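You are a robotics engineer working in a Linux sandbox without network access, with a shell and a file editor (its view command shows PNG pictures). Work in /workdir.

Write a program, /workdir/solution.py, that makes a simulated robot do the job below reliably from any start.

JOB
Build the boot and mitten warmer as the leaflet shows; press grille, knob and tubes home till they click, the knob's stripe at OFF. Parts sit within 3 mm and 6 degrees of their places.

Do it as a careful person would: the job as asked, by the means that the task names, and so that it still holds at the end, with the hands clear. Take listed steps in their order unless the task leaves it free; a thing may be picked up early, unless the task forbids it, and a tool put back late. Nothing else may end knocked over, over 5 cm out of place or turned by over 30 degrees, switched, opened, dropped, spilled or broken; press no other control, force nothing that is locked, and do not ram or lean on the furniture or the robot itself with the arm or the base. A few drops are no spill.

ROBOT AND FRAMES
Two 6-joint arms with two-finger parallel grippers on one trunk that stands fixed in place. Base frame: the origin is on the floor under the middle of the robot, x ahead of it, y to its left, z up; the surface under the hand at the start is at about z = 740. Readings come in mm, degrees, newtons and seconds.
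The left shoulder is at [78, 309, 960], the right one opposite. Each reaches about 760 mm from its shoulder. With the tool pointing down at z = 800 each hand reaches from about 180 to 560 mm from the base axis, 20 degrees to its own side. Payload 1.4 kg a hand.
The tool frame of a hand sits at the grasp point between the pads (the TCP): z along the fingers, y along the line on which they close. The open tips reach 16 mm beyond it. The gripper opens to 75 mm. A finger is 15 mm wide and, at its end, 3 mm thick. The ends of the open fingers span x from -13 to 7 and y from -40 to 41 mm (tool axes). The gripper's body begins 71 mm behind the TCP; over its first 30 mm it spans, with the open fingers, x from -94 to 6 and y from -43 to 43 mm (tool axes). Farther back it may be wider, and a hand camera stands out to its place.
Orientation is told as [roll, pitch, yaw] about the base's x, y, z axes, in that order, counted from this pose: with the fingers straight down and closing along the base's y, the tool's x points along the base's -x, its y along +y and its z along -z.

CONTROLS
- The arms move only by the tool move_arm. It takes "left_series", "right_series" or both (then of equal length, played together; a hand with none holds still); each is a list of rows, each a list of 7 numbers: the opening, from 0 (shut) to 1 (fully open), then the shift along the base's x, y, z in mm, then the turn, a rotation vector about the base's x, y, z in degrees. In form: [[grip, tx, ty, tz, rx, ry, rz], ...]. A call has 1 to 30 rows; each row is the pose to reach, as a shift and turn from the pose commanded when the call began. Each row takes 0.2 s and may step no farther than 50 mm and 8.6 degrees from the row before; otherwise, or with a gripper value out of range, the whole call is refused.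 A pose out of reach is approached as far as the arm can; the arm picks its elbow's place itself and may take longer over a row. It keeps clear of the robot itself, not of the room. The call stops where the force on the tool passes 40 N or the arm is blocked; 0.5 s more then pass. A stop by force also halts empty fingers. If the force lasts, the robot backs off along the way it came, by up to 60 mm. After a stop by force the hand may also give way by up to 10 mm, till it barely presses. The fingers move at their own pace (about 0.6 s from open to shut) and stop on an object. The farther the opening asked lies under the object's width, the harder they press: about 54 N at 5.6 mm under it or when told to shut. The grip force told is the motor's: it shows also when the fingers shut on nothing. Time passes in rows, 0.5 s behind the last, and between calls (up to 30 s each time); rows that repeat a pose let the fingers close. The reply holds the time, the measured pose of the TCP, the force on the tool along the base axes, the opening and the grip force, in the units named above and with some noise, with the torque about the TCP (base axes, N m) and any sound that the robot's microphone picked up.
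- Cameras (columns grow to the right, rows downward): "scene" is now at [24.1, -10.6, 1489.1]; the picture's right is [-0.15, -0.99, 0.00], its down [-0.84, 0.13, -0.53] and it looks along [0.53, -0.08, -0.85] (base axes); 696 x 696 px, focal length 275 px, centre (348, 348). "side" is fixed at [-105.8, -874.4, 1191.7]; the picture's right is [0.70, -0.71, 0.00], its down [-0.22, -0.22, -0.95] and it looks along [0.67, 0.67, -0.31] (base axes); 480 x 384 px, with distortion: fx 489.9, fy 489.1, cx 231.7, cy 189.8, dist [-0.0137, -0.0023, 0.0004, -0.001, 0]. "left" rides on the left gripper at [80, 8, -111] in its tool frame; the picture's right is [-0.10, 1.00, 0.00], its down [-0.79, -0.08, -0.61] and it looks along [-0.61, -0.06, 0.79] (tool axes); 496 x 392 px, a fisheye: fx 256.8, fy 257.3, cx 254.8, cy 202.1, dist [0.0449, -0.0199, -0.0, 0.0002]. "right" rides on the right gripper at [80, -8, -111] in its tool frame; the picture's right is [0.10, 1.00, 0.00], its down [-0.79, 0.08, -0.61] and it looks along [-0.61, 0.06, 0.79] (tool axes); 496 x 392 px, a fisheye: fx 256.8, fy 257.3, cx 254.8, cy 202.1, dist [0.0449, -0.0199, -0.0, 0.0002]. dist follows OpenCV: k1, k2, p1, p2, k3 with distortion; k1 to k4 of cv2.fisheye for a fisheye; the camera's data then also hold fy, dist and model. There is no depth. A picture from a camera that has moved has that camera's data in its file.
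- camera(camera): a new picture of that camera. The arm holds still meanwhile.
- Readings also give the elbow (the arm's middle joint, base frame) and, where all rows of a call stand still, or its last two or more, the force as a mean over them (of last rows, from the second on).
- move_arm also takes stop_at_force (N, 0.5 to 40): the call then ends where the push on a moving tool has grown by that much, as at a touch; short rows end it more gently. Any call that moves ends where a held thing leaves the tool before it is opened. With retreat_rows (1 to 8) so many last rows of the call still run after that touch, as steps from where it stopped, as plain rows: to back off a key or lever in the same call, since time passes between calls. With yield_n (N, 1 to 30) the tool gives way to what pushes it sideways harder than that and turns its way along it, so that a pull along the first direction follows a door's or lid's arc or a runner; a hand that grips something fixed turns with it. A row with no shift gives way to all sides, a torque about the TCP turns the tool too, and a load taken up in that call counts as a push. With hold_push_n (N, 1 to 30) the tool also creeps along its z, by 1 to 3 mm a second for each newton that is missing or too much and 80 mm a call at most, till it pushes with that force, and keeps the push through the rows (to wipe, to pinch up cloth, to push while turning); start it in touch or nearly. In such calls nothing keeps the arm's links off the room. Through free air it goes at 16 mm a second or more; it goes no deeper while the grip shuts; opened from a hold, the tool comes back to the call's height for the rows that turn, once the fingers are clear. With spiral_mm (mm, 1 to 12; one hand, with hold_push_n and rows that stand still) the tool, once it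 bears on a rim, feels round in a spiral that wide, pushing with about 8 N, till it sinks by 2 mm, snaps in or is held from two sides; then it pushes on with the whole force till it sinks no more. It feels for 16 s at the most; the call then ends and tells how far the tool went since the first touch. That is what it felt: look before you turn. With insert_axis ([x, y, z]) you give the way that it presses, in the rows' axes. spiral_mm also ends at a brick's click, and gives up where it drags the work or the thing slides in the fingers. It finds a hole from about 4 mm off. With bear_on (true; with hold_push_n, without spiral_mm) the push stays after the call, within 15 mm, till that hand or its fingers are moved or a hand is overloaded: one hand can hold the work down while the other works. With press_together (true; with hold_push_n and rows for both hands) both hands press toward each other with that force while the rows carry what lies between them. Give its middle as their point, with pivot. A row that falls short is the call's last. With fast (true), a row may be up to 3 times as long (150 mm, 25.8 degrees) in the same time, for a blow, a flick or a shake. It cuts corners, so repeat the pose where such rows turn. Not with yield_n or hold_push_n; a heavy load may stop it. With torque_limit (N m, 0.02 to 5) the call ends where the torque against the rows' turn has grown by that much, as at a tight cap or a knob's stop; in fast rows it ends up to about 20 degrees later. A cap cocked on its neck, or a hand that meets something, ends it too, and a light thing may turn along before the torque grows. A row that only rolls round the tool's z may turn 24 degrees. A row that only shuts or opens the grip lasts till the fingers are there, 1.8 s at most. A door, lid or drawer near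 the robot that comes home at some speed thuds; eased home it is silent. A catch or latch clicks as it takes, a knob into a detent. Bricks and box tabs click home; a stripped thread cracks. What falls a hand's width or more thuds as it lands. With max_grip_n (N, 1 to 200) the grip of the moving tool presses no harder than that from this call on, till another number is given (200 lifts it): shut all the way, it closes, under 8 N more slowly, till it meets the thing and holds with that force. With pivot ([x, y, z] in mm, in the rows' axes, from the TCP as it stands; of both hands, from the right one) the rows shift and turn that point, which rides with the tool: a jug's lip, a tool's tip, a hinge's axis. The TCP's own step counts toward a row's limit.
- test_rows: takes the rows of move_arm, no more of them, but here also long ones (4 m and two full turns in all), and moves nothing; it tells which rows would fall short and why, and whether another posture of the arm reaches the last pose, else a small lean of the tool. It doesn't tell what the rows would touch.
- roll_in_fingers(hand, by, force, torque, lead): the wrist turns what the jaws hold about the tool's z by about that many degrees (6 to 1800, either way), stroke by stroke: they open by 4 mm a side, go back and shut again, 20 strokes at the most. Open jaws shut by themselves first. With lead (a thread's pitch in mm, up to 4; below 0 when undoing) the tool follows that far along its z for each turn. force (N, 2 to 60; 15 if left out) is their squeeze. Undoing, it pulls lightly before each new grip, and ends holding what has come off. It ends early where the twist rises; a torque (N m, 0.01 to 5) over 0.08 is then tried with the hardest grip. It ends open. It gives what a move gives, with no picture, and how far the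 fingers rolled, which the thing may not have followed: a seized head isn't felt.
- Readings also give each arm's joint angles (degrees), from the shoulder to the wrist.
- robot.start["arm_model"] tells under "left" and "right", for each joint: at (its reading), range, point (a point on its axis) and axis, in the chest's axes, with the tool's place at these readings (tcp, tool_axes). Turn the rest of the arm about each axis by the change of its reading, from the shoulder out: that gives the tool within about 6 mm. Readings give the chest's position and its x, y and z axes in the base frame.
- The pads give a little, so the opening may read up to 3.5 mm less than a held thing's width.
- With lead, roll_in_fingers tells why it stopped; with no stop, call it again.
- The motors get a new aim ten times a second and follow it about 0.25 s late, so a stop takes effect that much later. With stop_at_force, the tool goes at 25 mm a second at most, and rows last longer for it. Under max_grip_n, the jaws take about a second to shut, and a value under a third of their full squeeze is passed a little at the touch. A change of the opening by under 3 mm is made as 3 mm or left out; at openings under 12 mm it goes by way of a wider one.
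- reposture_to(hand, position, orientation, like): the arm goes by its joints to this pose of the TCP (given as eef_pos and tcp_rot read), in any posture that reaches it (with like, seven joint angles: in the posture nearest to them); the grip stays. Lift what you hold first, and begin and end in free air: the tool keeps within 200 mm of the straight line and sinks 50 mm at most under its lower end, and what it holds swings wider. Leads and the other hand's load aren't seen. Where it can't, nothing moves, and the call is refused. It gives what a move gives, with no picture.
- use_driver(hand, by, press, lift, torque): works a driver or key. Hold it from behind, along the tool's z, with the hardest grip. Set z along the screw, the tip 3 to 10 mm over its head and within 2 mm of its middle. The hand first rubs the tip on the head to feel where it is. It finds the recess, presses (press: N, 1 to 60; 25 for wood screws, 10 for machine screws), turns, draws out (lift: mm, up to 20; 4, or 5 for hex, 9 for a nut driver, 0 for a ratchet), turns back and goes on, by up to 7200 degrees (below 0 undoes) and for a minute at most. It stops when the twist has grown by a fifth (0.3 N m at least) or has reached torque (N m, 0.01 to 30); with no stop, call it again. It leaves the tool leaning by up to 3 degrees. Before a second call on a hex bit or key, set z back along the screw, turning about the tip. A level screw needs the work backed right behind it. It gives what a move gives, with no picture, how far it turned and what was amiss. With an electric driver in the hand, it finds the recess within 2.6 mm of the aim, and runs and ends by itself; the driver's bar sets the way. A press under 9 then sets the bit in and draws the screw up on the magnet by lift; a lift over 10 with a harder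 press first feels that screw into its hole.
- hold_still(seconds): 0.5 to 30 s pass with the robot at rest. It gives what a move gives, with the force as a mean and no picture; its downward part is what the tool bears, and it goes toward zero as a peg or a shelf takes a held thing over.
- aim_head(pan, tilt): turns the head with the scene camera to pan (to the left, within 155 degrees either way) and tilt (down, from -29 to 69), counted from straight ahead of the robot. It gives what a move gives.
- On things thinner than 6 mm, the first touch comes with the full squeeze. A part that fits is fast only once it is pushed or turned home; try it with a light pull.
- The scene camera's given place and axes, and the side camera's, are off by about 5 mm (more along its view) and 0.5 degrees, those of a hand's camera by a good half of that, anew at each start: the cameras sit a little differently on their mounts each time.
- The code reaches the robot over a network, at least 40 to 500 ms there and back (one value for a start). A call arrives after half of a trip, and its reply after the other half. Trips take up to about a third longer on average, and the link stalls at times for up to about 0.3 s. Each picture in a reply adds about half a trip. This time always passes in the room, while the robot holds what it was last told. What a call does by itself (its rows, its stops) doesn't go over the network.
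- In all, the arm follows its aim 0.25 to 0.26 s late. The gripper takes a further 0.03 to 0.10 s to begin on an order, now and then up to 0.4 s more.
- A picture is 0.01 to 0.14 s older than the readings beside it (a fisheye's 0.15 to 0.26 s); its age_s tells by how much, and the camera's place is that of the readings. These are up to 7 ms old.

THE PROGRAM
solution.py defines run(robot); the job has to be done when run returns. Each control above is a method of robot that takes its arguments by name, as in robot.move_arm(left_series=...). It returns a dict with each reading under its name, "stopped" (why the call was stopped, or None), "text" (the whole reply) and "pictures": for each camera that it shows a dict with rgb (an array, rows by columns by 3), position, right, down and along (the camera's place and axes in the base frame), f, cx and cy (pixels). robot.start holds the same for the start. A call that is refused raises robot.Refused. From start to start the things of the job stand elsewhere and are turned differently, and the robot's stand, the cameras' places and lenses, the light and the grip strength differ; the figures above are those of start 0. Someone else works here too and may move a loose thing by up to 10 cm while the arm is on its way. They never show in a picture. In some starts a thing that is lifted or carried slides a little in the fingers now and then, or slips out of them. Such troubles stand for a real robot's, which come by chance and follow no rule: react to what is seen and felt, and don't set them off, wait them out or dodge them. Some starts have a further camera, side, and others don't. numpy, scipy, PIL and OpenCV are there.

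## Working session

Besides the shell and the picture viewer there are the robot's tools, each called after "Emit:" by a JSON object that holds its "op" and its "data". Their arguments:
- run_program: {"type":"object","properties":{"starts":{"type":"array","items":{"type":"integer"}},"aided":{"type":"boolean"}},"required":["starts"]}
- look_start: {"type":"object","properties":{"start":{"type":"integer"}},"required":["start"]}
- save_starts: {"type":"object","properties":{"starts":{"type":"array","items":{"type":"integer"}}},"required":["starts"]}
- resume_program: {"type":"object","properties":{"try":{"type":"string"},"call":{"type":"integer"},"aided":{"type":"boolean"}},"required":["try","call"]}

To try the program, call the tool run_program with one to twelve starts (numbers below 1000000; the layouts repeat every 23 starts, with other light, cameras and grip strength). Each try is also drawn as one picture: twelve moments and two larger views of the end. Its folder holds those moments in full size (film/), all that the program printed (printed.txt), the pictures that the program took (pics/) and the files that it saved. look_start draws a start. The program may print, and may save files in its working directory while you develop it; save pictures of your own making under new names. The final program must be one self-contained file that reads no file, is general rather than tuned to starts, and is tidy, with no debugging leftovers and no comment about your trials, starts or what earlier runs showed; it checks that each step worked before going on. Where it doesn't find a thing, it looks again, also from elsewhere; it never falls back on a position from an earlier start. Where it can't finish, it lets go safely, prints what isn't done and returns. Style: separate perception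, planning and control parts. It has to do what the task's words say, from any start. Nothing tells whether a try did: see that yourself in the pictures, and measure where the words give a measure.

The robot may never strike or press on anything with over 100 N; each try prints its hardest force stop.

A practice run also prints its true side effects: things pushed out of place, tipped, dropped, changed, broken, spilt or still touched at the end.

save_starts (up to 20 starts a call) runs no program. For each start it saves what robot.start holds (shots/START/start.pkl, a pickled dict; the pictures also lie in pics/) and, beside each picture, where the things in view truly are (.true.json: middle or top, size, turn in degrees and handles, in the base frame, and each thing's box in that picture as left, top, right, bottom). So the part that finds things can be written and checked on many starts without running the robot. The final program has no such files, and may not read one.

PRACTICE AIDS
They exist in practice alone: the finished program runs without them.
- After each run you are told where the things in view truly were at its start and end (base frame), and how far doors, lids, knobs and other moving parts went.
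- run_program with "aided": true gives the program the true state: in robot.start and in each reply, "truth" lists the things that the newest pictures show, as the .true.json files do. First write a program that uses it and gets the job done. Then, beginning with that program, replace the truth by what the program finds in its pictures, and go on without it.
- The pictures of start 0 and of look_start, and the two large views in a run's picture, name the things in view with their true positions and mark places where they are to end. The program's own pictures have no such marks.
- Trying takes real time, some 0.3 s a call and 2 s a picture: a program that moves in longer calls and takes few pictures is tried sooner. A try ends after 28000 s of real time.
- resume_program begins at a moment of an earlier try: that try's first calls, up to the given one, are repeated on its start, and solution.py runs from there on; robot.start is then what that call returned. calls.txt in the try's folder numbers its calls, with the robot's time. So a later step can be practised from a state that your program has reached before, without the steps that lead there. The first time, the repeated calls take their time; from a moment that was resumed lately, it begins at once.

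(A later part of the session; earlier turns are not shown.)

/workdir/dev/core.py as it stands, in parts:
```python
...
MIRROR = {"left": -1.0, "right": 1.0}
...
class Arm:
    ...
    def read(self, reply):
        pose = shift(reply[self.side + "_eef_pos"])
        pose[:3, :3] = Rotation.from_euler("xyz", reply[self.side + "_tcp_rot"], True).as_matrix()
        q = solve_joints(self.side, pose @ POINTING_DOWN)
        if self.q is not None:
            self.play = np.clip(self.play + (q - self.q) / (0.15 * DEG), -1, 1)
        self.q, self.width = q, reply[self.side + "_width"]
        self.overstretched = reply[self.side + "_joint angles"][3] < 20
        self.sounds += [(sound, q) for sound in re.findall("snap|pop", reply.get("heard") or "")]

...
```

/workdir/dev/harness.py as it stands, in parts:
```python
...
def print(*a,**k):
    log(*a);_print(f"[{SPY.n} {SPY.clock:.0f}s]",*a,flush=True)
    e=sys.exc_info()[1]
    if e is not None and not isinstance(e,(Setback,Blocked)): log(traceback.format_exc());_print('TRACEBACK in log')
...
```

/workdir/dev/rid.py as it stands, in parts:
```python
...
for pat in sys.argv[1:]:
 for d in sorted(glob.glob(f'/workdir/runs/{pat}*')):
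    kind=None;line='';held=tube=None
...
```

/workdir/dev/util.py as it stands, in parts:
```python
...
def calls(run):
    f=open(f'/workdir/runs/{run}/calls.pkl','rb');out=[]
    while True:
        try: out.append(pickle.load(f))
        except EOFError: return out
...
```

```bash
cd /workdir && cat src/e_vision.py; sed -n 255,399p src/c_kit.py
```

```text
# ======================================================================================
# Perception: what one picture shows
# ======================================================================================

EDGE_BIAS = 0.4         # pixels by which blur may seem to grow or shrink a whole outline
TABLE_RGB = np.array([125.0, 97.0, 71.0])
COLOURS = {     # ranges of log lightness, log red/green and log blue/green, balanced on the table
    "white": [((5.0, 9), (-0.13, 0.12), (-0.13, 0.18))],
    "grey": [((4.47, 5.4), (-0.12, 0.11), (-0.12, 0.18))],
    "dark": [((0, 4.5), (-0.25, 0.12), (-0.15, 0.18)), ((0, 3.85), (-1, 0.3), (-1, 0.2)),
             ((0, 4.9), (-2, -0.1), (-2, -0.12))],
    "teal": [((0, 4.7), (-0.35, -0.045), (-0.2, 0.1))],
    "blue": [((0, 9), (-3, -0.22), (0.16, 3))],
    "red": [((0, 9), (0.45, 4), (-0.5, 0.2))],
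    "orange": [((0, 9), (0.36, 0.9), (-4, -0.55))],
    "yellow": [((0, 9), (0.0, 0.34), (-4, -0.62))],
    "pine": [((4.72, 9), (0.1, 0.32), (-0.6, -0.3))],
    "table": [((4.1, 5.0), (0.13, 0.34), (-0.4, -0.15))],
}
BLURS = (0.25, 0.08, 0.08)      # over how much of each of the three a match fades out
COLOURS["drab"] = COLOURS["grey"] + COLOURS["dark"] + COLOURS["teal"]
SHADES = {"grey": "drab", "dark": "drab", "teal": "drab"}       # what their edges may look like


class View:
    """A picture with the pose of its camera; `hidden` marks where it shows nothing of use."""

    def __init__(self, picture, pose):
        self.pose = pose
        self.rgb = cv2.GaussianBlur(np.float32(picture["rgb"]), (0, 0), 0.6)
        self.focal = np.array([picture["f"], picture.get("fy", picture["f"])], float)
        self.centre = np.array([picture["cx"], picture["cy"]], float)
        self.fisheye = picture["dist"] if picture.get("model") == "fisheye" else None
        self.hidden = np.ones(self.rgb.shape[:2], np.float32)
        self.hidden[3:-3, 3:-3] = 0
        if self.fisheye is not None:
            rows, columns = np.indices(self.hidden.shape)
            self.hidden[np.hypot(columns - self.centre[0], rows - self.centre[1]) > 268] = 1
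        if self.fisheye is None:
            self.centre -= 0.5
        self.tones, self.warmth, self.likenesses = None, None, {}
        self.rims = np.zeros_like(self.hidden)          # marks the edges of the base's top
        self.shows_base = False

    @property
    def eye(self):
        return origin(self.pose)

    def pixels(self, points):
        local = (points - self.eye) @ self.pose[:3, :3]
        if self.fisheye is None:
            return self.centre + self.focal * local[..., :2] / np.maximum(local[..., 2:], 1)
        off_axis = np.hypot(local[..., 0], local[..., 1]) + 1e-9
        angle = np.minimum(np.arctan2(off_axis, local[..., 2]), 1.5)
        bent = angle * np.polyval([*self.fisheye[::-1], 1], angle ** 2)
        return self.centre + self.focal * local[..., :2] * (bent / off_axis)[..., None]

    def sample(self, image, pixels):
        flat = np.float32(np.clip(pixels, -9, 2000)).reshape(-1, 2)
        padded = np.resize(flat, (len(flat) // 1000 + 1, 1000, 2))
        values = cv2.remap(image, padded, None, cv2.INTER_LINEAR, borderMode=cv2.BORDER_REPLICATE)
        return values.reshape(-1, *image.shape[2:])[:len(flat)].reshape(
            pixels.shape[:-1] + image.shape[2:])

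    def pixel_size(self, point):
        """How many mm a pixel spans at a point."""
        return np.linalg.norm(point - self.eye) / self.focal[0]

    def cover(self, image, points, grown=2):
        """Marks the hull of some points in an image; with a growth under 0, clears it."""
        hull = cv2.convexHull(np.int32(np.round(np.clip(self.pixels(points), -3000, 3000))))
        cv2.fillConvexPoly(image, hull, int(grown >= 0))
        cv2.polylines(image, [hull], True, 1, 2 * abs(grown) + 1)

    def mark_rims(self, points, directions):
        ends = self.pixels(points[:, None] + directions[:, None] * [[-2.5], [2.5]])
        cv2.polylines(self.rims, list(np.int32(np.round(ends))), False, 1, 3)

    def hide_balls(self, centres, radii):
        ahead = (centres - self.eye) @ self.pose[:3, 2]
        for pixel, depth, radius in zip(self.pixels(centres), ahead, radii):
            if depth > radius:
                size = int(self.focal[0] * radius / depth) + 2
                cv2.circle(self.hidden, tuple(int(v) for v in pixel), size, 1, -1)

    def table_colour(self, solids):
        """The colour of the bare table, or None if too little of it is in view."""
        points = np.stack(grid(np.arange(300, 720, 12), np.arange(-480, 480, 12), TABLE_HEIGHT), -1)
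        colours = self.sample(self.rgb, self.pixels(points[self.sees(points, solids, 10)]))
        red, green, blue = colours.T
        colours = colours[(red > 1.1 * green) & (green > 1.1 * blue)]
        return np.median(colours, 0) if len(colours) > 150 else None

    def balance(self, table_colour):
        balanced = self.rgb * np.float32(TABLE_RGB / table_colour)
        self.warmth = balanced[..., 0] - balanced[..., 2]
        logs = np.log(balanced + 12)
        self.tones = (logs.mean(-1), logs[..., 0] - logs[..., 1], logs[..., 2] - logs[..., 1])

    def likeness(self, colour):
        """An image of how well, from 0 to 1, each pixel matches a colour."""
        if colour not in self.likenesses:
            matches = [np.min([np.minimum(tone - low, high - tone) / blur
                               for tone, (low, high), blur in zip(self.tones, ranges, BLURS)], 0)
                       for ranges in COLOURS[colour]]
            self.likenesses[colour] = np.float32(np.clip(0.5 + np.max(matches, 0), 0, 1))
        return self.likenesses[colour]

    def trace(self, shape, pose, solids):
        """The points of a shape's contours that are in view, their pixels, their outward
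        normals in the picture, and their share of all."""
        points, directions = shape.contours(pose, self.eye)
        seen = self.sees(points, solids) & (self.sample(self.rims, self.pixels(points)) < 0.5)
        points, pixels = points[seen], self.pixels(points[seen])
        normals = unit(self.pixels(points + 0.1 * directions[seen]) - pixels)[:, ::-1] * [-1, 1]
        return points, pixels, normals, seen.mean()

    def sees(self, points, solids=(), margin=2.0):
        seen = self.sample(self.hidden, self.pixels(points)) < 0.01
        for solid in solids:
            outside = solid.distance(points) > margin
            seen &= ~np.where(outside, solid.hides(self.eye, points, margin),
                              solid.hides(self.eye, points, -1.5))
        return seen


def filled(corners):
    """Corner points together with points on all the lines between them."""
    corners = np.array(corners, float)
    return np.linspace(corners[:, None], corners[None, :], 6).reshape(-1, 3)


class Fingers:
    """The fingers at some opening, as the camera on their hand sees them."""

    BACK_EDGE = np.array([(-13, 0.0, 8), (-45, 1.75, -30)])         # y counts out from the pad
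    OUTER_EDGE = np.array([(5.6, 3.3, 13), (5.9, 7.5, -11.7), (6.3, 19.7, -42)])
    CORNERS = [(6, 0.3, 15.5), (-7, 0, 15.5), (-13, 0, 8), (-50, 2, -36), (-94, 4, -58),
               (6, 4, -68), (6, 2.5, 15.5), (6, 22, -47), (6, 23, -68), (-94, 23, -68)]

    def __init__(self, opening):
        self.opening = opening

    def placed(self, points, sign):
        return (np.array(points, float) + [0, self.opening / 2, 0]) * [1, sign, 1]

    def contours(self, pose, eye):
        points, directions = [], []
        for sign, (edge, sense) in itertools.product((-1, 1), ((self.BACK_EDGE, 1),
                                                               (self.OUTER_EDGE, -1))):
            line = apply(pose, self.placed(edge, sign))
            for a, b in zip(line, line[1:]):
                points.append(np.linspace(a, b, 22)[1:-1])
                directions.append(np.tile(sense * sign * unit(b - a), (20, 1)))
        return np.concatenate(points), np.concatenate(directions)

    def hide(self, view, tool):
        hulls = [self.placed(self.CORNERS, -1), self.placed(self.CORNERS, 1),
                 np.stack(grid([-94, 6], [-45, 45], [-78, -64]), -1),
                 np.stack(grid([-75, -8], [-36, 36], [-190, -78]), -1)]
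        for hull in hulls:
            view.cover(view.hidden, apply(tool, filled(hull)))


def find_edges(view, pixels, normals, reach, inside):
    """The offsets along their normals of edges near some pixels, and which of them are clear.

    `inside` names the colour within the outline, or is the step in colour that leads into it.
    """
    steps = np.arange(-reach - 1.5, reach + 1.6, 0.5)
    probes = pixels[:, None] + steps[:, None] * normals[:, None]
    colours = view.sample(view.rgb, probes)
    slopes = colours[:, :-2] - colours[:, 2:]
    steps, probes = steps[1:-1], probes[:, 1:-1]
    appeal = np.exp(-0.5 * (steps / reach) ** 2)
    if isinstance(inside, str):
        slopes = np.linalg.norm(slopes, axis=-1)
        inner, outer = (view.sample(view.likeness(inside), probes + way * normals[:, None])
                        for way in (-2, 2))
        appeal = appeal * (0.15 + inner) * (1.25 - outer) * (1 - view.sample(view.rims, probes))
    else:
        slopes = slopes @ unit(inside)
    peaks = np.zeros(slopes.shape, bool)
    peaks[:, 2:-2] = slopes[:, 2:-2] >= np.maximum(slopes[:, 1:-3], slopes[:, 3:-1])
    scores = slopes * appeal * (peaks & (slopes > 6))
    best = scores.argmax(1).clip(2)
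    before, peak, after = (slopes[np.arange(len(best)), best + k] for k in (-2, 0, 2))
    summit = (before - after) / (2 * (before - 2 * peak + after) - 1e-6)
    offsets = steps[best] + summit.clip(-1, 1)
    free = view.sample(view.hidden, pixels + offsets[:, None] * normals) < 0.01
    return offsets, (scores.max(1, initial=0) > 0.5) & free


@dataclass
class Fit:
    pose: np.ndarray
    covariance: np.ndarray
    support: float          # the share of the visible outline that lies on an edge
    visible: float          # the share of the outline that is in view


def fit_pose(views, shape, start, prior, solids=(), reaches=(6, 4, 2, 2), contrast=None,
             expected=None):
    """Fits a shape's outline to the edges in some views.

    `prior` is the covariance of its pose about the expected one, by default about the start.
    """
    pose, expected = start, start if expected is None else expected
    trust = np.diag(np.full(7, EDGE_BIAS ** -2))
    trust[:6, :6] = np.linalg.inv(prior + variances(1e-3, 1e-4))
    for reach in reaches:
        slopes, offsets, shown, visible = [], [], 0, 0
        for view in views:
            points, pixels, normals, share = view.trace(shape, pose, solids)
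            shown, visible = shown + len(points), visible + share / len(views)
            offset, clear = find_edges(view, pixels, normals, reach,
                                       SHADES.get(shape.colour, shape.colour) if contrast is None
                                       else contrast)
            moved = view.pixels(points[:, None] + 0.1 * np.eye(3)) - pixels[:, None]
            slope = (moved * normals[:, None]).sum(-1) / 0.1
            turning = np.cross(points - origin(pose), slope)
            slopes.append(np.c_[slope, turning, np.ones(len(slope))][clear])
            offsets.append(offset[clear])
        slopes, offsets = np.concatenate(slopes), np.concatenate(offsets)
        step, pull = np.zeros(7), trust[:, :6] @ difference(pose, expected)
        for scale in reach * np.array([1, 0.5, 0.3, 0.2, 0.2]):
            weights = 1 / (1 + ((offsets - slopes @ step) / scale) ** 2) / 0.7 ** 2
            information = slopes.T @ (weights[:, None] * slopes) + trust
            step = np.linalg.solve(information, slopes.T @ (weights * offsets) + pull)
        pose = displaced(pose, step[:6])
    support = (np.abs(offsets - slopes @ step) < 0.9).sum() / max(shown, 1)
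    return Fit(pose, np.linalg.inv(information)[:6, :6], support, visible)


def edge_scores(view, shape, pose, changes, solids):
    """How well a shape's contours lie on edges after each of many small changes to its pose."""
    points, _, normals, _ = view.trace(shape, pose, solids)
    pixels = view.pixels(apply(displaced(pose, changes) @ inverse(pose), points[::2]))
    inner, outer = pixels - 1.7 * normals[::2], pixels + 1.7 * normals[::2]
    a, b = view.sample(view.rgb, inner), view.sample(view.rgb, outer)
    steps = np.minimum(np.linalg.norm(a - b, axis=-1) / (0.1 * (a + b).mean(-1) + 16), 1)
    like = view.likeness(SHADES.get(shape.colour, shape.colour))
    steps *= 0.7 + 0.3 * (view.sample(like, inner) - view.sample(like, outer))
    return (steps * (1 - view.sample(np.maximum(view.hidden, view.rims), pixels))).sum(1)


def fit_widely(views, shape, start, prior, solids=()):
    """Like `fit_pose`, from the most promising of many poses that the prior allows."""
    random = np.random.default_rng(0)
    values, vectors = np.linalg.eigh(prior)
    scale = (vectors * np.sqrt(values.clip(0))).T
    draws, starts = np.zeros((1, 6)), [start]
    for scatter, count in ((1.2, 2400), (0.3, 1200), (0.1, 600)):
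        draws = np.resize(draws, (count, 6)) + scatter * random.normal(size=(count, 6))
        scores = sum(edge_scores(view, shape, start, draws @ scale, solids) for view in views)
        draws = draws[np.argsort(-scores)[:count // 30]]
        starts += list(displaced(start, draws[:2] @ scale))
    fits = [fit_pose(views, shape, pose, prior, solids, (3, 2, 2), expected=start)
            for pose in starts]
    trust = np.linalg.inv(prior + variances(0.5, 0.5))

    def merit(fit):
        change = difference(start, fit.pose)
        return fit.support - 0.008 * change @ trust @ change

    return max(fits, key=merit)


def fit_near_or_far(view, shape, pose, near, far, solids=()):
    """Fits within a tight prior, unless a wide one allows a clearly better fit."""
    fit = fit_pose([view], shape, pose, near, solids, (5, 3, 2, 2))
    if fit.support < 0.75:
        wide = fit_widely([view], shape, pose, far, solids)
        if wide.support > fit.support + 0.15:
            return wide
    return fit


def silhouette(pixels, size, blur):
    """An image of the hull of some pixels, blurred as the camera would."""
    fine = np.zeros(size[::-1] * 6, np.uint8)
    cv2.fillConvexPoly(fine, cv2.convexHull(np.int32(16 * (6 * pixels + 2.5))), 1, cv2.LINE_8, 4)
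    image = cv2.resize(np.float32(fine), tuple(size), interpolation=cv2.INTER_AREA)
    return cv2.GaussianBlur(image, (0, 0), blur)


def measure_chamfer(view, end):
    """How chamfered a tube's end is, from -0.5 for square to 0.5 for a foot, and its variance.

    The tube, which is less warm in colour than the wood behind it, runs along the pose's z.
    """
    def filled_in(where):
        weights = np.float32(where & free)
        return (cv2.GaussianBlur(warmth * weights, (0, 0), 2.5)
                / (cv2.GaussianBlur(weights, (0, 0), 2.5) + 1e-6))

    hulls = [view.pixels(apply(end, turned_points(p))) for p in (Tube.SQUARE_END, Tube.FOOT)]
    corner = np.floor(hulls[0].min(0) - 12)
    size = (hulls[0].max(0) + 12 - corner).astype(int)
    pixels = corner + np.moveaxis(np.indices(size[::-1])[::-1], 0, -1)
    warmth, free = view.sample(view.warmth, pixels), view.sample(view.hidden, pixels) < 0.01
    tip, back = view.pixels(apply(end, [0 * UP, 10 * UP]))
    trust = np.diag(np.array([2, 3, 3, 0.4, 0.4]) ** -2)
    for _ in range(4):
        square, foot = (silhouette(hull - corner, size, 1.6) for hull in hulls)
        behind = filled_in(square < 0.03)
        contrast = behind - filled_in(foot > 0.97)
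        band = (square > 0.03) & (foot < 0.97) & free & (contrast > 8)
        band &= (pixels - back) @ (back - tip) < 0
        if band.sum() < 60:
            return 0.0, 9.0
        model, contrast = (square + foot) / 2, contrast[band]
        misses = (behind - warmth)[band] / contrast - model[band]
        down, right = np.gradient(model)
        slopes = np.stack([foot - square, -right, -down, np.hypot(right, down),
                           cv2.Laplacian(model, -1)], -1)[band]
        step, noise = np.zeros(5), 0.03 ** 2 + (2 / contrast) ** 2
        for _ in range(4):
            weights = 1 / (3 * noise + 1.5 * (misses - slopes @ step) ** 2)
            information = slopes.T @ (weights[:, None] * slopes) + trust
            step = np.linalg.solve(information, slopes.T @ (weights * misses))
        hulls = [hull + step[1:3] for hull in hulls]
    return step[0], np.linalg.inv(information)[0, 0]


def foot_evidence(view, tube, pose):
    """The log odds, by one view, that a tube's foot is where its pose has it."""
    ends = pose @ turn(0, [0, np.pi]) @ shift(0, 0, -tube.length / 2)
    (foot, foot_variance), (top, top_variance) = (measure_chamfer(view, end) for end in ends)
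    return 1.4 * np.clip(foot - top, -0.9, 0.9) / (0.05 + 3 * (foot_variance + top_variance))


def match(view, shape, stance, shifts, blocked, slack):
    """How well a shape's colour fills its outline and ends there, for several shifts of a pose.

    Returns scores, of which 1 is the best, and the shares of the outline that are in view.
    """
    points, directions = shape.outline(stance, view.eye, 40)
    band = slack + view.pixel_size(origin(stance))
    outwards = band * shape.outwards(points, directions, view.eye)
    probes = np.concatenate([points + outwards, points - outwards, shape.core(stance, points)])
    pixels = view.pixels(probes + shifts[:, None])
    like, free = view.sample(view.likeness(shape.colour), pixels), 1 - view.sample(blocked, pixels)
    n = len(points)
    outside = (like * free)[:, :n].sum(1) / (free[:, :n].sum(1) + 0.05 * n)
    inside = (like * free)[:, n:].sum(1) / (free[:, n:].sum(1) + 0.05 * n)
    return inside - outside, np.minimum(free[:, :n].mean(1), free[:, n:].mean(1))


def search(view, shape, stances, spots, blocked, step):
    """The best score and pose of a shape at spots a step apart, in stances given at the origin."""
    seeds = view.pixels(spots[:, None] + origin(stances[0]) + shape.seeds)
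    coloured = view.sample(view.likeness(shape.colour) * (1 - blocked), seeds)
    spots = spots[coloured.mean(1) > 0.3]
    cells = np.unique(np.round(spots / 120), axis=0, return_inverse=True)[1].ravel()
    best = (0.0, None)
    for cell, stance in itertools.product(np.unique(cells), stances):
        here = spots[cells == cell]
        middle = here.mean(0)
        scores, shown = match(view, shape, shift(middle) @ stance, here - middle, blocked, step / 2)
        scores = scores * np.clip(shown / 0.6, 0, 1)
        if scores.max() > best[0]:
            best = (scores.max(), shift(here[scores.argmax()]) @ stance)
    return best
    spot: tuple
    bottom: float           # of the part when it is home
    depth: float            # how far it sinks from where it first can touch
    clicks: bool = False
    on: "Seat" = None       # the seat of the part that carries it
    recess: float = 0.0     # how far the fingertips may follow the part into the base

    def pose(self):
        """In the base's frame; the knob's stripe, its x axis, points to OFF."""
        return shift(*self.spot, self.bottom + self.kind.length / 2) @ turn(2, np.pi / 2)


def leaflet_steps():
    """The seats in the leaflet's order; those within one list may be filled in any order."""
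    short = [Seat(SHORT_TUBE, spot, -20, 20, True) for spot in MIDDLE_SOCKETS]
    long = [Seat(LONG_TUBE, spot, -20, 20, True) for spot in OUTER_SOCKETS]
    return [[Seat(IMPELLER, WELL, -20, 20, recess=14)],
            [Seat(GRILLE, WELL, -6, 6, True)],
            [Seat(KNOB, SHAFT, 1, 11, True)],
            [Seat(CARTRIDGE, spot, -20, 20) for spot in CARTRIDGE_HOLES],
            short, [Seat(MITTEN, tube.spot, 53, 17, on=tube) for tube in short],
            long, [Seat(BOOT, tube.spot, 98, 17, on=tube) for tube in long]]


@dataclass(eq=False)
class Thing:
    """One thing in the room; its pose is None while nobody knows where it is."""
    shape: Shape
    pose: np.ndarray = None
    doubt: np.ndarray = None        # the covariance of its pose, once measured from close by
    last_place: np.ndarray = None   # where it was before it was lost
    seat: Seat = None
    held: bool = False
    clicked: bool = False
    foot_odds: float = 0.0          # log odds that a tube's foot is where its pose has it

    def solids(self):
        return self.shape.solids(self.pose)

    def rest_at(self, pose, seat=None):
        self.pose, self.seat, self.doubt, self.held, self.clicked = pose, seat, None, False, False

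    def weigh_ends(self, evidence):
        """Adds to the odds for a tube's foot, and turns its pose round if they go against it."""
        self.foot_odds += evidence
        if self.foot_odds < 0:
            self.pose, self.foot_odds = self.pose @ turn(0, np.pi), -self.foot_odds

    def lose(self):
        if self.pose is not None:
            self.last_place = origin(self.pose)
        self.rest_at(None)


class World:
    """What is believed about the things on the table."""

    def __init__(self, steps):
        self.base = Thing(BASE)
        self.parts = [Thing(seat.kind) for step in steps for seat in step]
        self.fixtures = [Thing(LEAFLET), Thing(NOZZLE_RACK), Thing(TUBE_BOARD)]
        self.table_edge = None          # corners of the table top, anticlockwise

    def inset(self, points):
        """How far some points lie within the table's edge."""
        inset = np.full(points.shape[:-1], np.inf)
        if self.table_edge is not None:
            for a, b in zip(self.table_edge, np.roll(self.table_edge, -1, 0)):
                inset = np.minimum(inset, (points[..., :2] - a) @ unit([a[1] - b[1], b[0] - a[0]]))
        return inset

    def spots(self, area, step, inset=0.0):
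        """A grid over an area (two corners) of the table, at height 0."""
        spots = np.stack(grid(*(np.arange(a, b + 1, step) for a, b in area.T), 0), -1)
        return spots[self.inset(spots) > inset]

    def raised(self, spots):
        """The same spots, set on top of the base or the boards where these lie."""
        spots = spots.copy()
        for thing in self.known(self.parts):
            if isinstance(thing.shape, Block):
                local = np.abs(apply(inverse(thing.pose), spots))
                spots[(local < thing.shape.half)[:, :2].all(1), 2] = thing.shape.top - TABLE_HEIGHT
        return spots

    def resting(self, tube, pose):
        """How a tube that lies near a pose must rest on table and boards, with a covariance."""
        way, along = unit(pose[:3, 2] * [1, 1, 0]), np.linspace(0, tube.length / 2, 16)[1:, None]
        rests = []
        for middle in origin(pose) * [1, 1, 0] + np.r_[[0 * UP], 8 * spokes(6)]:
            back, front = (self.raised(middle + sense * along * way)[:, 2:] for sense in (-1, 1))
            slopes = (front.T - back) / (along + along.T)
            heights = back + slopes * along
            rests.append((heights.max(), slopes.flat[heights.argmax()]))
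        (height, slope), (height_spread, slope_spread) = np.mean(rests, 0), np.std(rests, 0)
        pose = aligned(pose, way + slope * UP)
        pose[2, 3] = TABLE_HEIGHT + tube.radius + height
        pitch_spread = 0.01 + 1.5 * slope_spread + 0.15 * abs(slope)
        pitching = pitch_spread * np.r_[0, 0, 0, np.cross(way, UP)]
        doubt = variances((8, 8, 0.6 + 1.5 * height_spread), (0, 0, 4))
        return pose, doubt + np.outer(pitching, pitching)

    def over_base(self, points):
        return (np.abs(apply(inverse(self.base.pose), points)) < BASE.half)[:, :2].all(1)

    def known(self, without=()):
        return [thing for thing in [self.base] + self.fixtures + self.parts
                if thing.pose is not None and thing not in without]

    def loose(self, kind=None):
        return [part for part in self.parts
                if part.seat is None and not part.held and kind in (None, part.shape)]

    def part_in(self, seat):
        return next((part for part in self.parts if seat and part.seat is seat), None)

    def riders(self, carrier):
        return [part for part in self.parts if part.seat and part.seat.on is carrier.seat]

    def solids(self, without=()):
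        solids = [solid for thing in self.known(without) for solid in thing.solids()]
        bare_shaft = not any(part.seat for part in self.parts if part.shape is KNOB)
        if self.base.pose is not None and bare_shaft:
            solids.append(Solid(self.base.pose @ shift(*SHAFT, 6), (3, 6)))
        return solids

    def place_base(self, pose):
        """Moves the base, and with it all that is built in."""
        for part in self.parts:
            if part.seat:
                part.pose = pose @ inverse(self.base.pose) @ part.pose
        self.base.pose = pose

    def is_home(self, part):
        """Whether a part in its seat has clicked if it should, and points to OFF if it should."""
        turned = wrap(heading_of(part.pose) - heading_of(self.goal(part.seat)))
        return ((part.clicked or not part.seat.clicks)
                and (part.shape is not KNOB or abs(turned) < 3 * DEG))

    def goal(self, seat):
        """The pose that a part is to have in a seat."""
        carrier = self.part_in(seat.on)
        if carrier is None:
            return self.base.pose @ seat.pose()
        return carrier.pose @ inverse(seat.on.pose()) @ seat.pose()
```

```bash
cd /workdir && awk -v a=405 -v b=424 '{n=substr($0,2,4)+0; if(n>=a&&n<=b)print}' runs/043_start400/log.txt | cut -c1-220; echo; grep -i "knob" runs/043_start401/log.txt | cut -c1-200 | head -50; echo; grep -h "boot nozzle" runs/0*_start{9,32,55,101,308,207}/log.txt 2>/dev/null | grep next_move | cut -c1-200 | head -20
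```

```text
[407   885]   look: right base True sup 0.93 vis 0.47 moved 0.8mm 0.4d surprise 1.6 
[407   885]   measure_held: sup 0.82 vis 0.56 moved 0.8mm 0.3d at [-1.2 -0.2  6.9] ax -30.0 0.2 ERR [-1.2 -0.3  0.4] tilt est 2 true 4 
[407   885]   measure_seated: long tube True sup 0.83 vis 0.47 moved 0.3mm 0.2d lean 0.2 ERR [ 0.  -0.1 -0.5] tilt est 0 true 0 
[409   891]   steer: aim [0. 0.] F 0.0 h -4.5 circ 0 -> [ 0.  -0.  -3.4] w 43.6 
[410   894]   steer: aim [ 0. -0.] F 0.0 h -12.5 circ 0 -> [ 0.6  0.5 -9. ] w 43.6 
[410   894]   mount: seek: True 
[412   897]   let_go:  
[414   898]   look: right base True sup 0.87 vis 0.46 moved 0.6mm 0.1d surprise 0.8 
[414   898]   measure_seated: boot nozzle True sup 0.81 vis 0.82 moved 0.4mm 0.1d lean 0.2 ERR [-1.3 -1.2  0.3] tilt est 0 true 0 
[414   898] supply ======== boot nozzle (real 1270s, 88 pics)
[414   898]  next_move: None 
[417   904]  look: right base False  
[417   904]  measure: boot nozzle True sup 0.93 vis 1.00 moved 2.1mm 0.1d [ 810.2 -377.7  773.8] lean 0 ERR [ 1.2 -3.3 -0.2] tilt est 0 true 0 
[417   904]  next_move: None 
[417   904]  drawing_stroke: None 
[417   904] Setback: the boot nozzle cannot be reached.
[417   904] clear_hands 
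[417   904] supply ======== boot nozzle (real 1276s, 89 pics)
[417   904]  next_move: None 
[420   907]  look: right base False  
[420   907]  measure: boot nozzle True sup 0.90 vis 1.00 moved 2.0mm 0.7d [ 811.8 -377.5  772.6] lean 1 ERR [ 2.7 -3.1 -1.4] tilt est 1 true 0 
[420   907]  next_move: None 
[420   907]  drawing_stroke: None 
[420   907] Setback: the boot nozzle cannot be reached.
[420   907] clear_hands 
[420   907] supply ======== boot nozzle (real 1281s, 90 pics)
[420   907]  next_move: None 
[423   911]  look: right base False  
[423   911]  measure: boot nozzle True sup 0.99 vis 1.00 moved 3.6mm 1.8d [ 809.1 -376.   774.6] lean 3 ERR [ 0.1 -1.6  0.6] tilt est 3 true 0 
[423   911]  next_move: None 
[423   911]  drawing_stroke: None 
[423   911] Setback: the boot nozzle cannot be reached.
[423   911] clear_hands 
[423   911] supply ======== boot nozzle (real 1285s, 91 pics)
[423   911]  next_move: None 

[ 70   148] supply ======== knob (real 224s, 16 pics)
[ 70   148]  next_move: knob right cost 3.8 sure True from [ 338. -266.  749.] lean 0 roll 0 to (105.0, -34.0) lean 0 hold 7 open 43 
[ 89   189]  measure: knob True sup 0.98 vis 1.00 moved 1.3mm 0.1d [ 337.5 -267.5  749.6] lean 0 ERR [-1.4  0.2  0.6] tilt est 0 true 0 yaw err -0.6 
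[ 89   189]  next_move: knob right cost 3.7 sure True from [ 337. -267.  750.] lean 0 roll 0 to (105.0, -34.0) lean 0 hold 7 open 43 
[ 93   195]  measure: knob True sup 1.00 vis 1.00 moved 2.3mm 0.2d [ 338.2 -267.8  751.8] lean 0 ERR [-0.7 -0.1  2.8] tilt est 0 true 0 yaw err -0.1 
[110   229]   measure_seated: knob True sup 0.96 vis 1.00 moved 0.4mm 0.1d lean 0.0 ERR [-0.   0.4  0.5] tilt est 0 true 0 yaw err -0.2 
[397   837]  measure_seated: knob True sup 0.99 vis 0.76 moved 0.6mm 0.1d lean 0.0 ERR [-0.   0.4  0.5] tilt est 0 true 0 yaw err -4.0 
[397   837] Setback: the knob is not at OFF.
[397   837]  righting_move: knob right cost 3.8 sure True from [452. -79. 806.] lean 0 roll -0 to (105.0, -34.0) lean 0 hold 7 open 43 
[401   849]  measure_seated: knob True sup 0.97 vis 1.00 moved 0.5mm 0.1d lean 0.0 ERR [-0.   0.4  0.5] tilt est 0 true 0 yaw err -0.2 
[405   861]  measure_seated: knob True sup 0.96 vis 0.76 moved 0.7mm 0.1d lean 0.0 ERR [-0.   0.4  0.5] tilt est 0 true 0 yaw err -4.0 
[405   861] Setback: the knob is not at OFF.
[405   861]  righting_move: knob right cost 3.8 sure True from [451. -79. 806.] lean 0 roll -0 to (105.0, -34.0) lean 0 hold 7 open 43 
[409   874]  measure_seated: knob True sup 0.97 vis 1.00 moved 0.6mm 0.1d lean 0.0 ERR [-0.   0.4  0.5] tilt est 0 true 0 yaw err -1.1 
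[413   885]  measure_seated: knob True sup 0.99 vis 0.77 moved 0.5mm 0.1d lean 0.0 ERR [-0.   0.4  0.5] tilt est 0 true 0 yaw err -6.7 
[413   885] Setback: the knob is not at OFF.
[413   885]  righting_move: knob right cost 3.8 sure True from [451. -79. 806.] lean 0 roll -0 to (105.0, -34.0) lean 0 hold 7 open 43 
[417   897]  measure_seated: knob True sup 0.97 vis 1.00 moved 0.6mm 0.2d lean 0.0 ERR [-0.   0.4  0.5] tilt est 0 true 0 yaw err -0.6 
[421   908]  measure_seated: knob True sup 0.98 vis 0.74 moved 0.5mm 0.1d lean 0.0 ERR [-0.   0.4  0.5] tilt est 0 true 0 yaw err -4.5 
[421   908] Setback: the knob is not at OFF.
[421   908]  righting_move: knob right cost 3.8 sure True from [452. -80. 806.] lean 0 roll -0 to (105.0, -34.0) lean 0 hold 7 open 43 
[426   922]  measure_seated: knob True sup 0.97 vis 1.00 moved 0.5mm 0.1d lean 0.0 ERR [-0.   0.4  0.5] tilt est 0 true 0 yaw err -0.5 
[430   933]  measure_seated: knob True sup 0.97 vis 0.73 moved 0.4mm 0.1d lean 0.0 ERR [-0.   0.4  0.5] tilt est 0 true 0 yaw err -4.0 
[430   933] Setback: the knob is not at OFF.
[430   933]  righting_move: knob right cost 3.8 sure True from [452. -80. 806.] lean 0 roll -0 to (105.0, -34.0) lean 0 hold 7 open 43 
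[434   945]  measure_seated: knob True sup 0.97 vis 1.00 moved 0.6mm 0.1d lean 0.0 ERR [-0.   0.4  0.5] tilt est 0 true 0 yaw err -0.7 
[438   957]  measure_seated: knob True sup 0.98 vis 0.74 moved 0.5mm 0.1d lean 0.0 ERR [-0.   0.4  0.5] tilt est 0 true 0 yaw err -4.7 
[438   957] Setback: the knob is not at OFF.
[438   957]  righting_move: knob right cost 3.8 sure True from [451. -79. 806.] lean 0 roll -0 to (105.0, -34.0) lean 0 hold 7 open 43 
[442   969]  measure_seated: knob True sup 0.97 vis 1.00 moved 0.6mm 0.1d lean 0.0 ERR [-0.   0.4  0.5] tilt est 0 true 0 yaw err -0.5 
[447   983]  measure_seated: knob True sup 0.98 vis 0.74 moved 0.5mm 0.1d lean 0.0 ERR [-0.   0.4  0.5] tilt est 0 true 0 yaw err -6.5 
[447   983] Setback: the knob is not at OFF.
[447   983]  righting_move: knob right cost 3.8 sure True from [451. -79. 806.] lean 0 roll -0 to (105.0, -34.0) lean 0 hold 7 open 43 
[451   994]  measure_seated: knob True sup 0.97 vis 1.00 moved 0.6mm 0.1d lean 0.0 ERR [-0.   0.4  0.5] tilt est 0 true 0 yaw err 0.1 
[455  1006]  measure_seated: knob True sup 0.96 vis 0.78 moved 0.6mm 0.1d lean 0.0 ERR [-0.   0.4  0.5] tilt est 0 true 0 yaw err -3.6 
[455  1006] Setback: the knob is not at OFF.
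[455  1006]  righting_move: knob right cost 3.8 sure True from [451. -79. 806.] lean 0 roll -0 to (105.0, -34.0) lean 0 hold 7 open 43 
[459  1018]  measure_seated: knob True sup 0.97 vis 1.00 moved 0.6mm 0.1d lean 0.0 ERR [-0.   0.4  0.5] tilt est 0 true 0 yaw err 0.1 
[463  1030]  measure_seated: knob True sup 0.98 vis 0.75 moved 0.3mm 0.1d lean 0.0 ERR [-0.   0.4  0.5] tilt est 0 true 0 yaw err -3.8 
[463  1030] Setback: the knob is not at OFF.
[463  1030]  righting_move: knob right cost 3.8 sure True from [451. -79. 806.] lean 0 roll -0 to (105.0, -34.0) lean 0 hold 7 open 43 
[467  1042]  measure_seated: knob True sup 0.97 vis 1.00 moved 0.5mm 0.1d lean 0.0 ERR [-0.   0.4  0.5] tilt est 0 true 0 yaw err -0.5 
[471  1054]  measure_seated: knob True sup 0.98 vis 0.73 moved 0.6mm 0.1d lean 0.0 ERR [-0.   0.4  0.5] tilt est 0 true 0 yaw err -4.9 
[471  1054] Setback: the knob is not at OFF.
[471  1054]  righting_move: knob right cost 3.8 sure True from [451. -79. 806.] lean 0 roll -0 to (105.0, -34.0) lean 0 hold 7 open 43 
[475  1066]  measure_seated: knob True sup 0.96 vis 1.00 moved 0.6mm 0.1d lean 0.0 ERR [-0.   0.4  0.5] tilt est 0 true 0 yaw err -0.5 

[402   757]  next_move: boot nozzle right cost 2.8 sure True from [ 472. -383.  777.] lean 34 roll -1 to (111.0, 38.0) lean 35 hold -0 open 57 
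[405   765]  next_move: boot nozzle right cost 2.8 sure True from [ 471. -384.  777.] lean 33 roll -1 to (111.0, 38.0) lean 35 hold -0 open 57 
[425   798]  next_move: boot nozzle right cost 17.2 sure True from [ 794. -371.  774.] lean 67 roll 0 to (-111.0, 38.0) lean 68 hold 19 open 57 
[428   804]  next_move: boot nozzle right cost 26.2 sure False from [ 792. -371.  774.] lean 63 roll -0 to [420.  20. 774.] lean 63 hold 21 open 54 
[447   837]  next_move: boot nozzle left cost 3.2 sure True from [420.  20. 774.] lean 48 roll 0 to (-111.0, 38.0) lean 48 hold -0 open 57 
[451   850]  next_move: boot nozzle left cost 3.2 sure True from [421.  19. 776.] lean 47 roll 0 to (-111.0, 38.0) lean 48 hold -0 open 57 
[315   738]  next_move: boot nozzle right cost 2.3 sure True from [ 485. -380.  776.] lean 30 roll -1 to (111.0, 38.0) lean 31 hold -0 open 57 
[318   750]  next_move: boot nozzle right cost 2.3 sure True from [ 484. -380.  778.] lean 30 roll -1 to (111.0, 38.0) lean 31 hold -0 open 57 
[336   787]  next_move: boot nozzle right cost 21.8 sure False from [ 805. -366.  774.] lean 62 roll 0 to [420.  40. 774.] lean 63 hold 21 open 54 
[338   792]  next_move: boot nozzle right cost 24.0 sure False from [ 806. -366.  774.] lean 63 roll -0 to [420.  40. 774.] lean 63 hold 21 open 54 
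[353   826]  next_move: boot nozzle left cost 2.8 sure True from [420.  40. 774.] lean 40 roll 0 to (-111.0, 38.0) lean 40 hold -0 open 57 
[356   837]  next_move: boot nozzle left cost 2.7 sure True from [419.  38. 776.] lean 40 roll 0 to (-111.0, 38.0) lean 40 hold -0 open 57 
[481  1070]  next_move: boot nozzle right cost 8.7 sure True from [ 503. -392.  761.] lean 1 roll 0 to [ 400. -320.  763.] lean 0 hold -0 open 57 
[484  1077]  next_move: boot nozzle right cost 8.6 sure True from [ 503. -394.  762.] lean 0 roll 0 to [ 400. -320.  763.] lean 0 hold -0 open 57 
[503  1117]  next_move: boot nozzle right cost 3.4 sure True from [ 399. -321.  763.] lean 38 roll 0 to (111.0, 38.0) lean 53 hold -0 open 57 
[506  1121]  next_move: boot nozzle right cost 3.4 sure True from [ 409. -322.  763.] lean 38 roll -0 to (111.0, 38.0) lean 50 hold -0 open 57 
[526  1161]  next_move: boot nozzle right cost 26.7 sure False from [ 784. -369.  774.] lean 62 roll -0 to [400.   0. 774.] lean 63 hold 21 open 54 
[529  1168]  next_move: boot nozzle right cost 29.1 sure False from [ 784. -366.  774.] lean 63 roll -0 to [400.   0. 774.] lean 63 hold 21 open 54 
[536  1184]  next_move: boot nozzle right cost 34.9 sure False from [ 785. -367.  773.] lean 68 roll -0 to [400.   0. 774.] lean 68 hold 21 open 54 cpu 4s
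[539  1193]  next_move: boot nozzle right cost 32.8 sure False from [ 786. -367.  773.] lean 68 roll 0 to [400.   0. 774.] lean 68 hold 21 open 54 cpu 4s
```

```bash
cd /workdir/dev && cat > moves.py <<'E'
"""when and how were things moved by the other person (aided runs)"""
from util import *
import sys
for pat in sys.argv[1:]:
  for d in sorted(glob.glob(f'/workdir/runs/{pat}*')):
    r=d.split('/')[-1]
    try: C=calls(r)
    except Exception: continue
    last={};out=[];hand={}
    for n,(name,kw,rep) in enumerate(C):
        if not isinstance(rep,dict): continue
        for s in MIRROR:
            if s+'_eef_pos' in rep: hand.setdefault(s,[]).append((n,np.array(rep[s+'_eef_pos']),rep[s+'_gripper_force']))
        if rep.get('truth') and (name=='camera' or n==0):
            T=rep['truth'] if isinstance(rep['truth'],list) else rep['truth']['things']
            now={}
            for t in T: now.setdefault(t['name'],[]).append(t)
            for nm,ts in now.items():
                old=last.get(nm)
                if old and len(old[1])==len(ts):
                    for t in ts:
                        dd=[np.linalg.norm(np.subtract(t['centre'],o['centre'])) for o in old[1]]
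                        o=old[1][int(np.argmin(dd))]
                        gripped=any(f>5 for s in hand for (k,p,f) in hand[s] if old[0]<=k<=n and np.linalg.norm(p-o['centre'])<110)
                        if min(dd)>12 and not gripped and abs(t['centre'][2]-o['centre'][2])<12 and o['centre'][2]<790:
                            hp=min(((np.linalg.norm(hand[s][-1][1]-o['centre']),s) for s in hand))
                            out.append(f"   {old[0]}-{n} {nm} {o['centre']} -> {t['centre']} by {min(dd):.0f} yaw {o['yaw']}->{t['yaw']} hand {hp[1]} at {hp[0]:.0f}")
                last[nm]=(n,ts)
    if last: print(r,*out,sep='\n')
E
python moves.py 043 03 2>&1 | head -150
```

```text
043_start400
043_start401
043_start402
043_start403
043_start404
   221-224 short air tube [589.0, 238.0, 786.0] -> [399.0, 393.0, 778.0] by 245 yaw 126.0->179.0 hand left at 224
043_start405
   89-93 timer knob [677.0, -149.0, 749.0] -> [696.0, -213.0, 749.0] by 67 yaw -50.0->-29.0 hand right at 44
043_start406
   144-148 charcoal cartridge [621.0, -144.0, 760.0] -> [668.0, -114.0, 760.0] by 56 yaw 8.0->10.0 hand right at 58
   192-195 short air tube [576.0, 252.0, 768.0] -> [421.0, 427.0, 779.0] by 234 yaw 156.0->0.0 hand left at 240
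   385-388 long air tube [678.0, 456.0, 784.0] -> [464.0, 568.0, 778.0] by 242 yaw -121.0->-62.0 hand left at 240
043_start407
   103-106 timer knob [717.0, -369.0, 776.0] -> [370.0, -515.0, 768.0] by 377 yaw 64.0->1.0 hand right at 378
043_start408
   208-211 short air tube [639.0, 336.0, 756.0] -> [694.0, 348.0, 756.0] by 56 yaw 69.0->86.0 hand left at 82
043_start411
043_start412
   9-12 blower base [468.0, 27.0, 773.0] -> [399.0, 25.0, 773.0] by 69 yaw -89.0->-87.0 hand left at 146
043_start430
   241-245 short air tube [663.0, 77.0, 785.0] -> [414.0, 398.0, 775.0] by 406 yaw -34.0->9.0 hand left at 409
   280-284 boot nozzle [430.0, -257.0, 774.0] -> [360.0, -189.0, 774.0] by 98 yaw -119.0->-117.0 hand right at 87
   373-382 boot nozzle [302.0, -1760.0, 33.0] -> [291.0, -1809.0, 23.0] by 51 yaw 48.0->7.0 hand right at 1812
030_start2
030_start3
   312-315 long air tube [554.0, 451.0, 768.0] -> [318.0, 201.0, 775.0] by 344 yaw 92.0->2.0 hand left at 341
030_start31
   47-51 fan grille [303.0, 410.0, 750.0] -> [330.0, 458.0, 750.0] by 55 yaw -157.0->-138.0 hand left at 46
   283-286 long air tube [591.0, 527.0, 768.0] -> [373.0, 492.0, 775.0] by 221 yaw 99.0->30.0 hand left at 225
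030_start5
030_start6
030_start7
   329-335 long air tube [429.0, 536.0, 756.0] -> [452.0, 531.0, 756.0] by 24 yaw 165.0->163.0 hand left at 140
031_start10
031_start14
031_start15
   180-184 short air tube [576.0, 252.0, 768.0] -> [389.0, 400.0, 776.0] by 239 yaw 156.0->1.0 hand left at 246
   433-437 long air tube [605.0, 421.0, 787.0] -> [412.0, 419.0, 778.0] by 193 yaw -150.0->0.0 hand left at 197
031_start17
   226-229 short air tube [636.0, 334.0, 788.0] -> [397.0, 269.0, 778.0] by 248 yaw 69.0->0.0 hand left at 249
031_start19
   45-49 fan grille [417.0, 390.0, 750.0] -> [335.0, 346.0, 750.0] by 93 yaw -87.0->-80.0 hand left at 47
031_start22
032_start17
033_start17
034_start12
   245-248 short air tube [691.0, 220.0, 788.0] -> [404.0, 340.0, 777.0] by 311 yaw 157.0->175.0 hand left at 309
034_start17
   222-225 short air tube [639.0, 336.0, 756.0] -> [716.0, 296.0, 756.0] by 87 yaw 69.0->69.0 hand left at 85
034_start27
   22-26 fan impeller [487.0, 168.0, 753.0] -> [419.0, 174.0, 753.0] by 68 yaw 16.0->22.0 hand left at 47
034_start29
034_start36
   311-314 long air tube [582.0, 364.0, 756.0] -> [630.0, 309.0, 756.0] by 73 yaw -159.0->-158.0 hand left at 63
034_start37
   90-94 timer knob [676.0, -149.0, 749.0] -> [700.0, -201.0, 749.0] by 57 yaw -50.0->-52.0 hand right at 43
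   198-201 short air tube [501.0, 347.0, 788.0] -> [440.0, 272.0, 779.0] by 97 yaw 127.0->-32.0 hand left at 124
034_start43
034_start47
034_start67
034_start7
034_start85
   92-96 timer knob [721.0, -369.0, 749.0] -> [623.0, -359.0, 749.0] by 99 yaw 64.0->69.0 hand right at 43
   374-377 long air tube [767.0, 237.0, 783.0] -> [417.0, 458.0, 772.0] by 414 yaw -59.0->-1.0 hand left at 381
034_start9
   9-13 blower base [547.0, -76.0, 773.0] -> [577.0, -70.0, 773.0] by 31 yaw -93.0->-93.0 hand right at 145
035_start100
   194-201 short air tube [429.0, 347.0, 756.0] -> [565.0, 66.0, 756.0] by 312 yaw -21.0->2.0 hand left at 358
035_start101
   281-288 boot nozzle [474.0, -382.0, 774.0] -> [513.0, -391.0, 763.0] by 42 yaw -150.0->-109.0 hand right at 173
035_start102
035_start103
035_start104
035_start105
   12-15 blower base [460.0, -50.0, 773.0] -> [414.0, -22.0, 773.0] by 54 yaw -90.0->-89.0 hand left at 197
   235-239 short air tube [588.0, 249.0, 789.0] -> [367.0, 467.0, 779.0] by 311 yaw 145.0->0.0 hand left at 341
035_start106
035_start107
   380-383 long air tube [619.0, 427.0, 762.0] -> [841.0, 552.0, 756.0] by 255 yaw -145.0->29.0 hand left at 242
035_start108
   120-123 timer knob [719.0, -366.0, 779.0] -> [352.0, -495.0, 769.0] by 389 yaw 65.0->1.0 hand right at 390
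035_start109
   6-9 blower base [557.0, 111.0, 773.0] -> [527.0, 111.0, 773.0] by 30 yaw -101.0->-100.0 hand left at 206
035_start110
   128-136 charcoal cartridge [614.0, -51.0, 760.0] -> [615.0, -2.0, 760.0] by 49 yaw 95.0->-37.0 hand right at 133
   405-412 long air tube [468.0, 449.0, 763.0] -> [420.0, 330.0, 756.0] by 129 yaw -79.0->163.0 hand left at 89
035_start111
037_start308
   132-140 long air tube [495.0, 311.0, 756.0] -> [516.0, 320.0, 756.0] by 23 yaw 23.0->-157.0 hand left at 178
   372-375 short air tube [494.0, 211.0, 788.0] -> [496.0, 499.0, 777.0] by 288 yaw -35.0->-151.0 hand left at 281
037_start310
   106-115 boot nozzle [707.0, -360.0, 774.0] -> [716.0, -287.0, 774.0] by 74 yaw -130.0->-132.0 hand right at 90
   195-199 long air tube [565.0, 419.0, 787.0] -> [505.0, 191.0, 778.0] by 236 yaw -158.0->-29.0 hand left at 235
   241-244 fan impeller [595.0, 310.0, 785.0] -> [449.0, -10.0, 774.0] by 352 yaw 118.0->28.0 hand left at 351
   356-360 timer knob [523.0, -401.0, 783.0] -> [447.0, -13.0, 772.0] by 396 yaw 161.0->45.0 hand right at 399
   458-463 nozzle rack [600.0, -320.0, 749.0] -> [612.0, -326.0, 749.0] by 13 yaw -90.0->-95.0 hand right at 129
037_start313
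   6-9 blower base [571.0, 48.0, 773.0] -> [543.0, 60.0, 773.0] by 30 yaw -90.0->-91.0 hand right at 208
037_start316
   130-133 long air tube [648.0, 506.0, 782.0] -> [506.0, 555.0, 782.0] by 150 yaw -53.0->-23.0 hand left at 154
037_start319
   95-104 charcoal cartridge [419.0, 220.0, 760.0] -> [375.0, 204.0, 760.0] by 47 yaw -158.0->-26.0 hand right at 387
   366-369 short air tube [597.0, 545.0, 786.0] -> [416.0, 376.0, 776.0] by 248 yaw 44.0->6.0 hand left at 248
037_start320
   142-146 long air tube [709.0, 363.0, 756.0] -> [716.0, 374.0, 756.0] by 13 yaw -17.0->-16.0 hand left at 177
   142-146 short air tube [627.0, 210.0, 762.0] -> [671.0, 267.0, 756.0] by 72 yaw -132.0->-22.0 hand left at 35
037_start322
037_start324
037_start326
037_start327
   9-13 blower base [541.0, -23.0, 773.0] -> [511.0, -29.0, 773.0] by 31 yaw -89.0->-86.0 hand right at 221
038_start12
038_start16
038_start21
039_start14
   32-35 timer knob [675.0, -148.0, 781.0] -> [702.0, -529.0, 770.0] by 382 yaw -50.0->-50.0 hand right at 383
039_start16
039_start20
```

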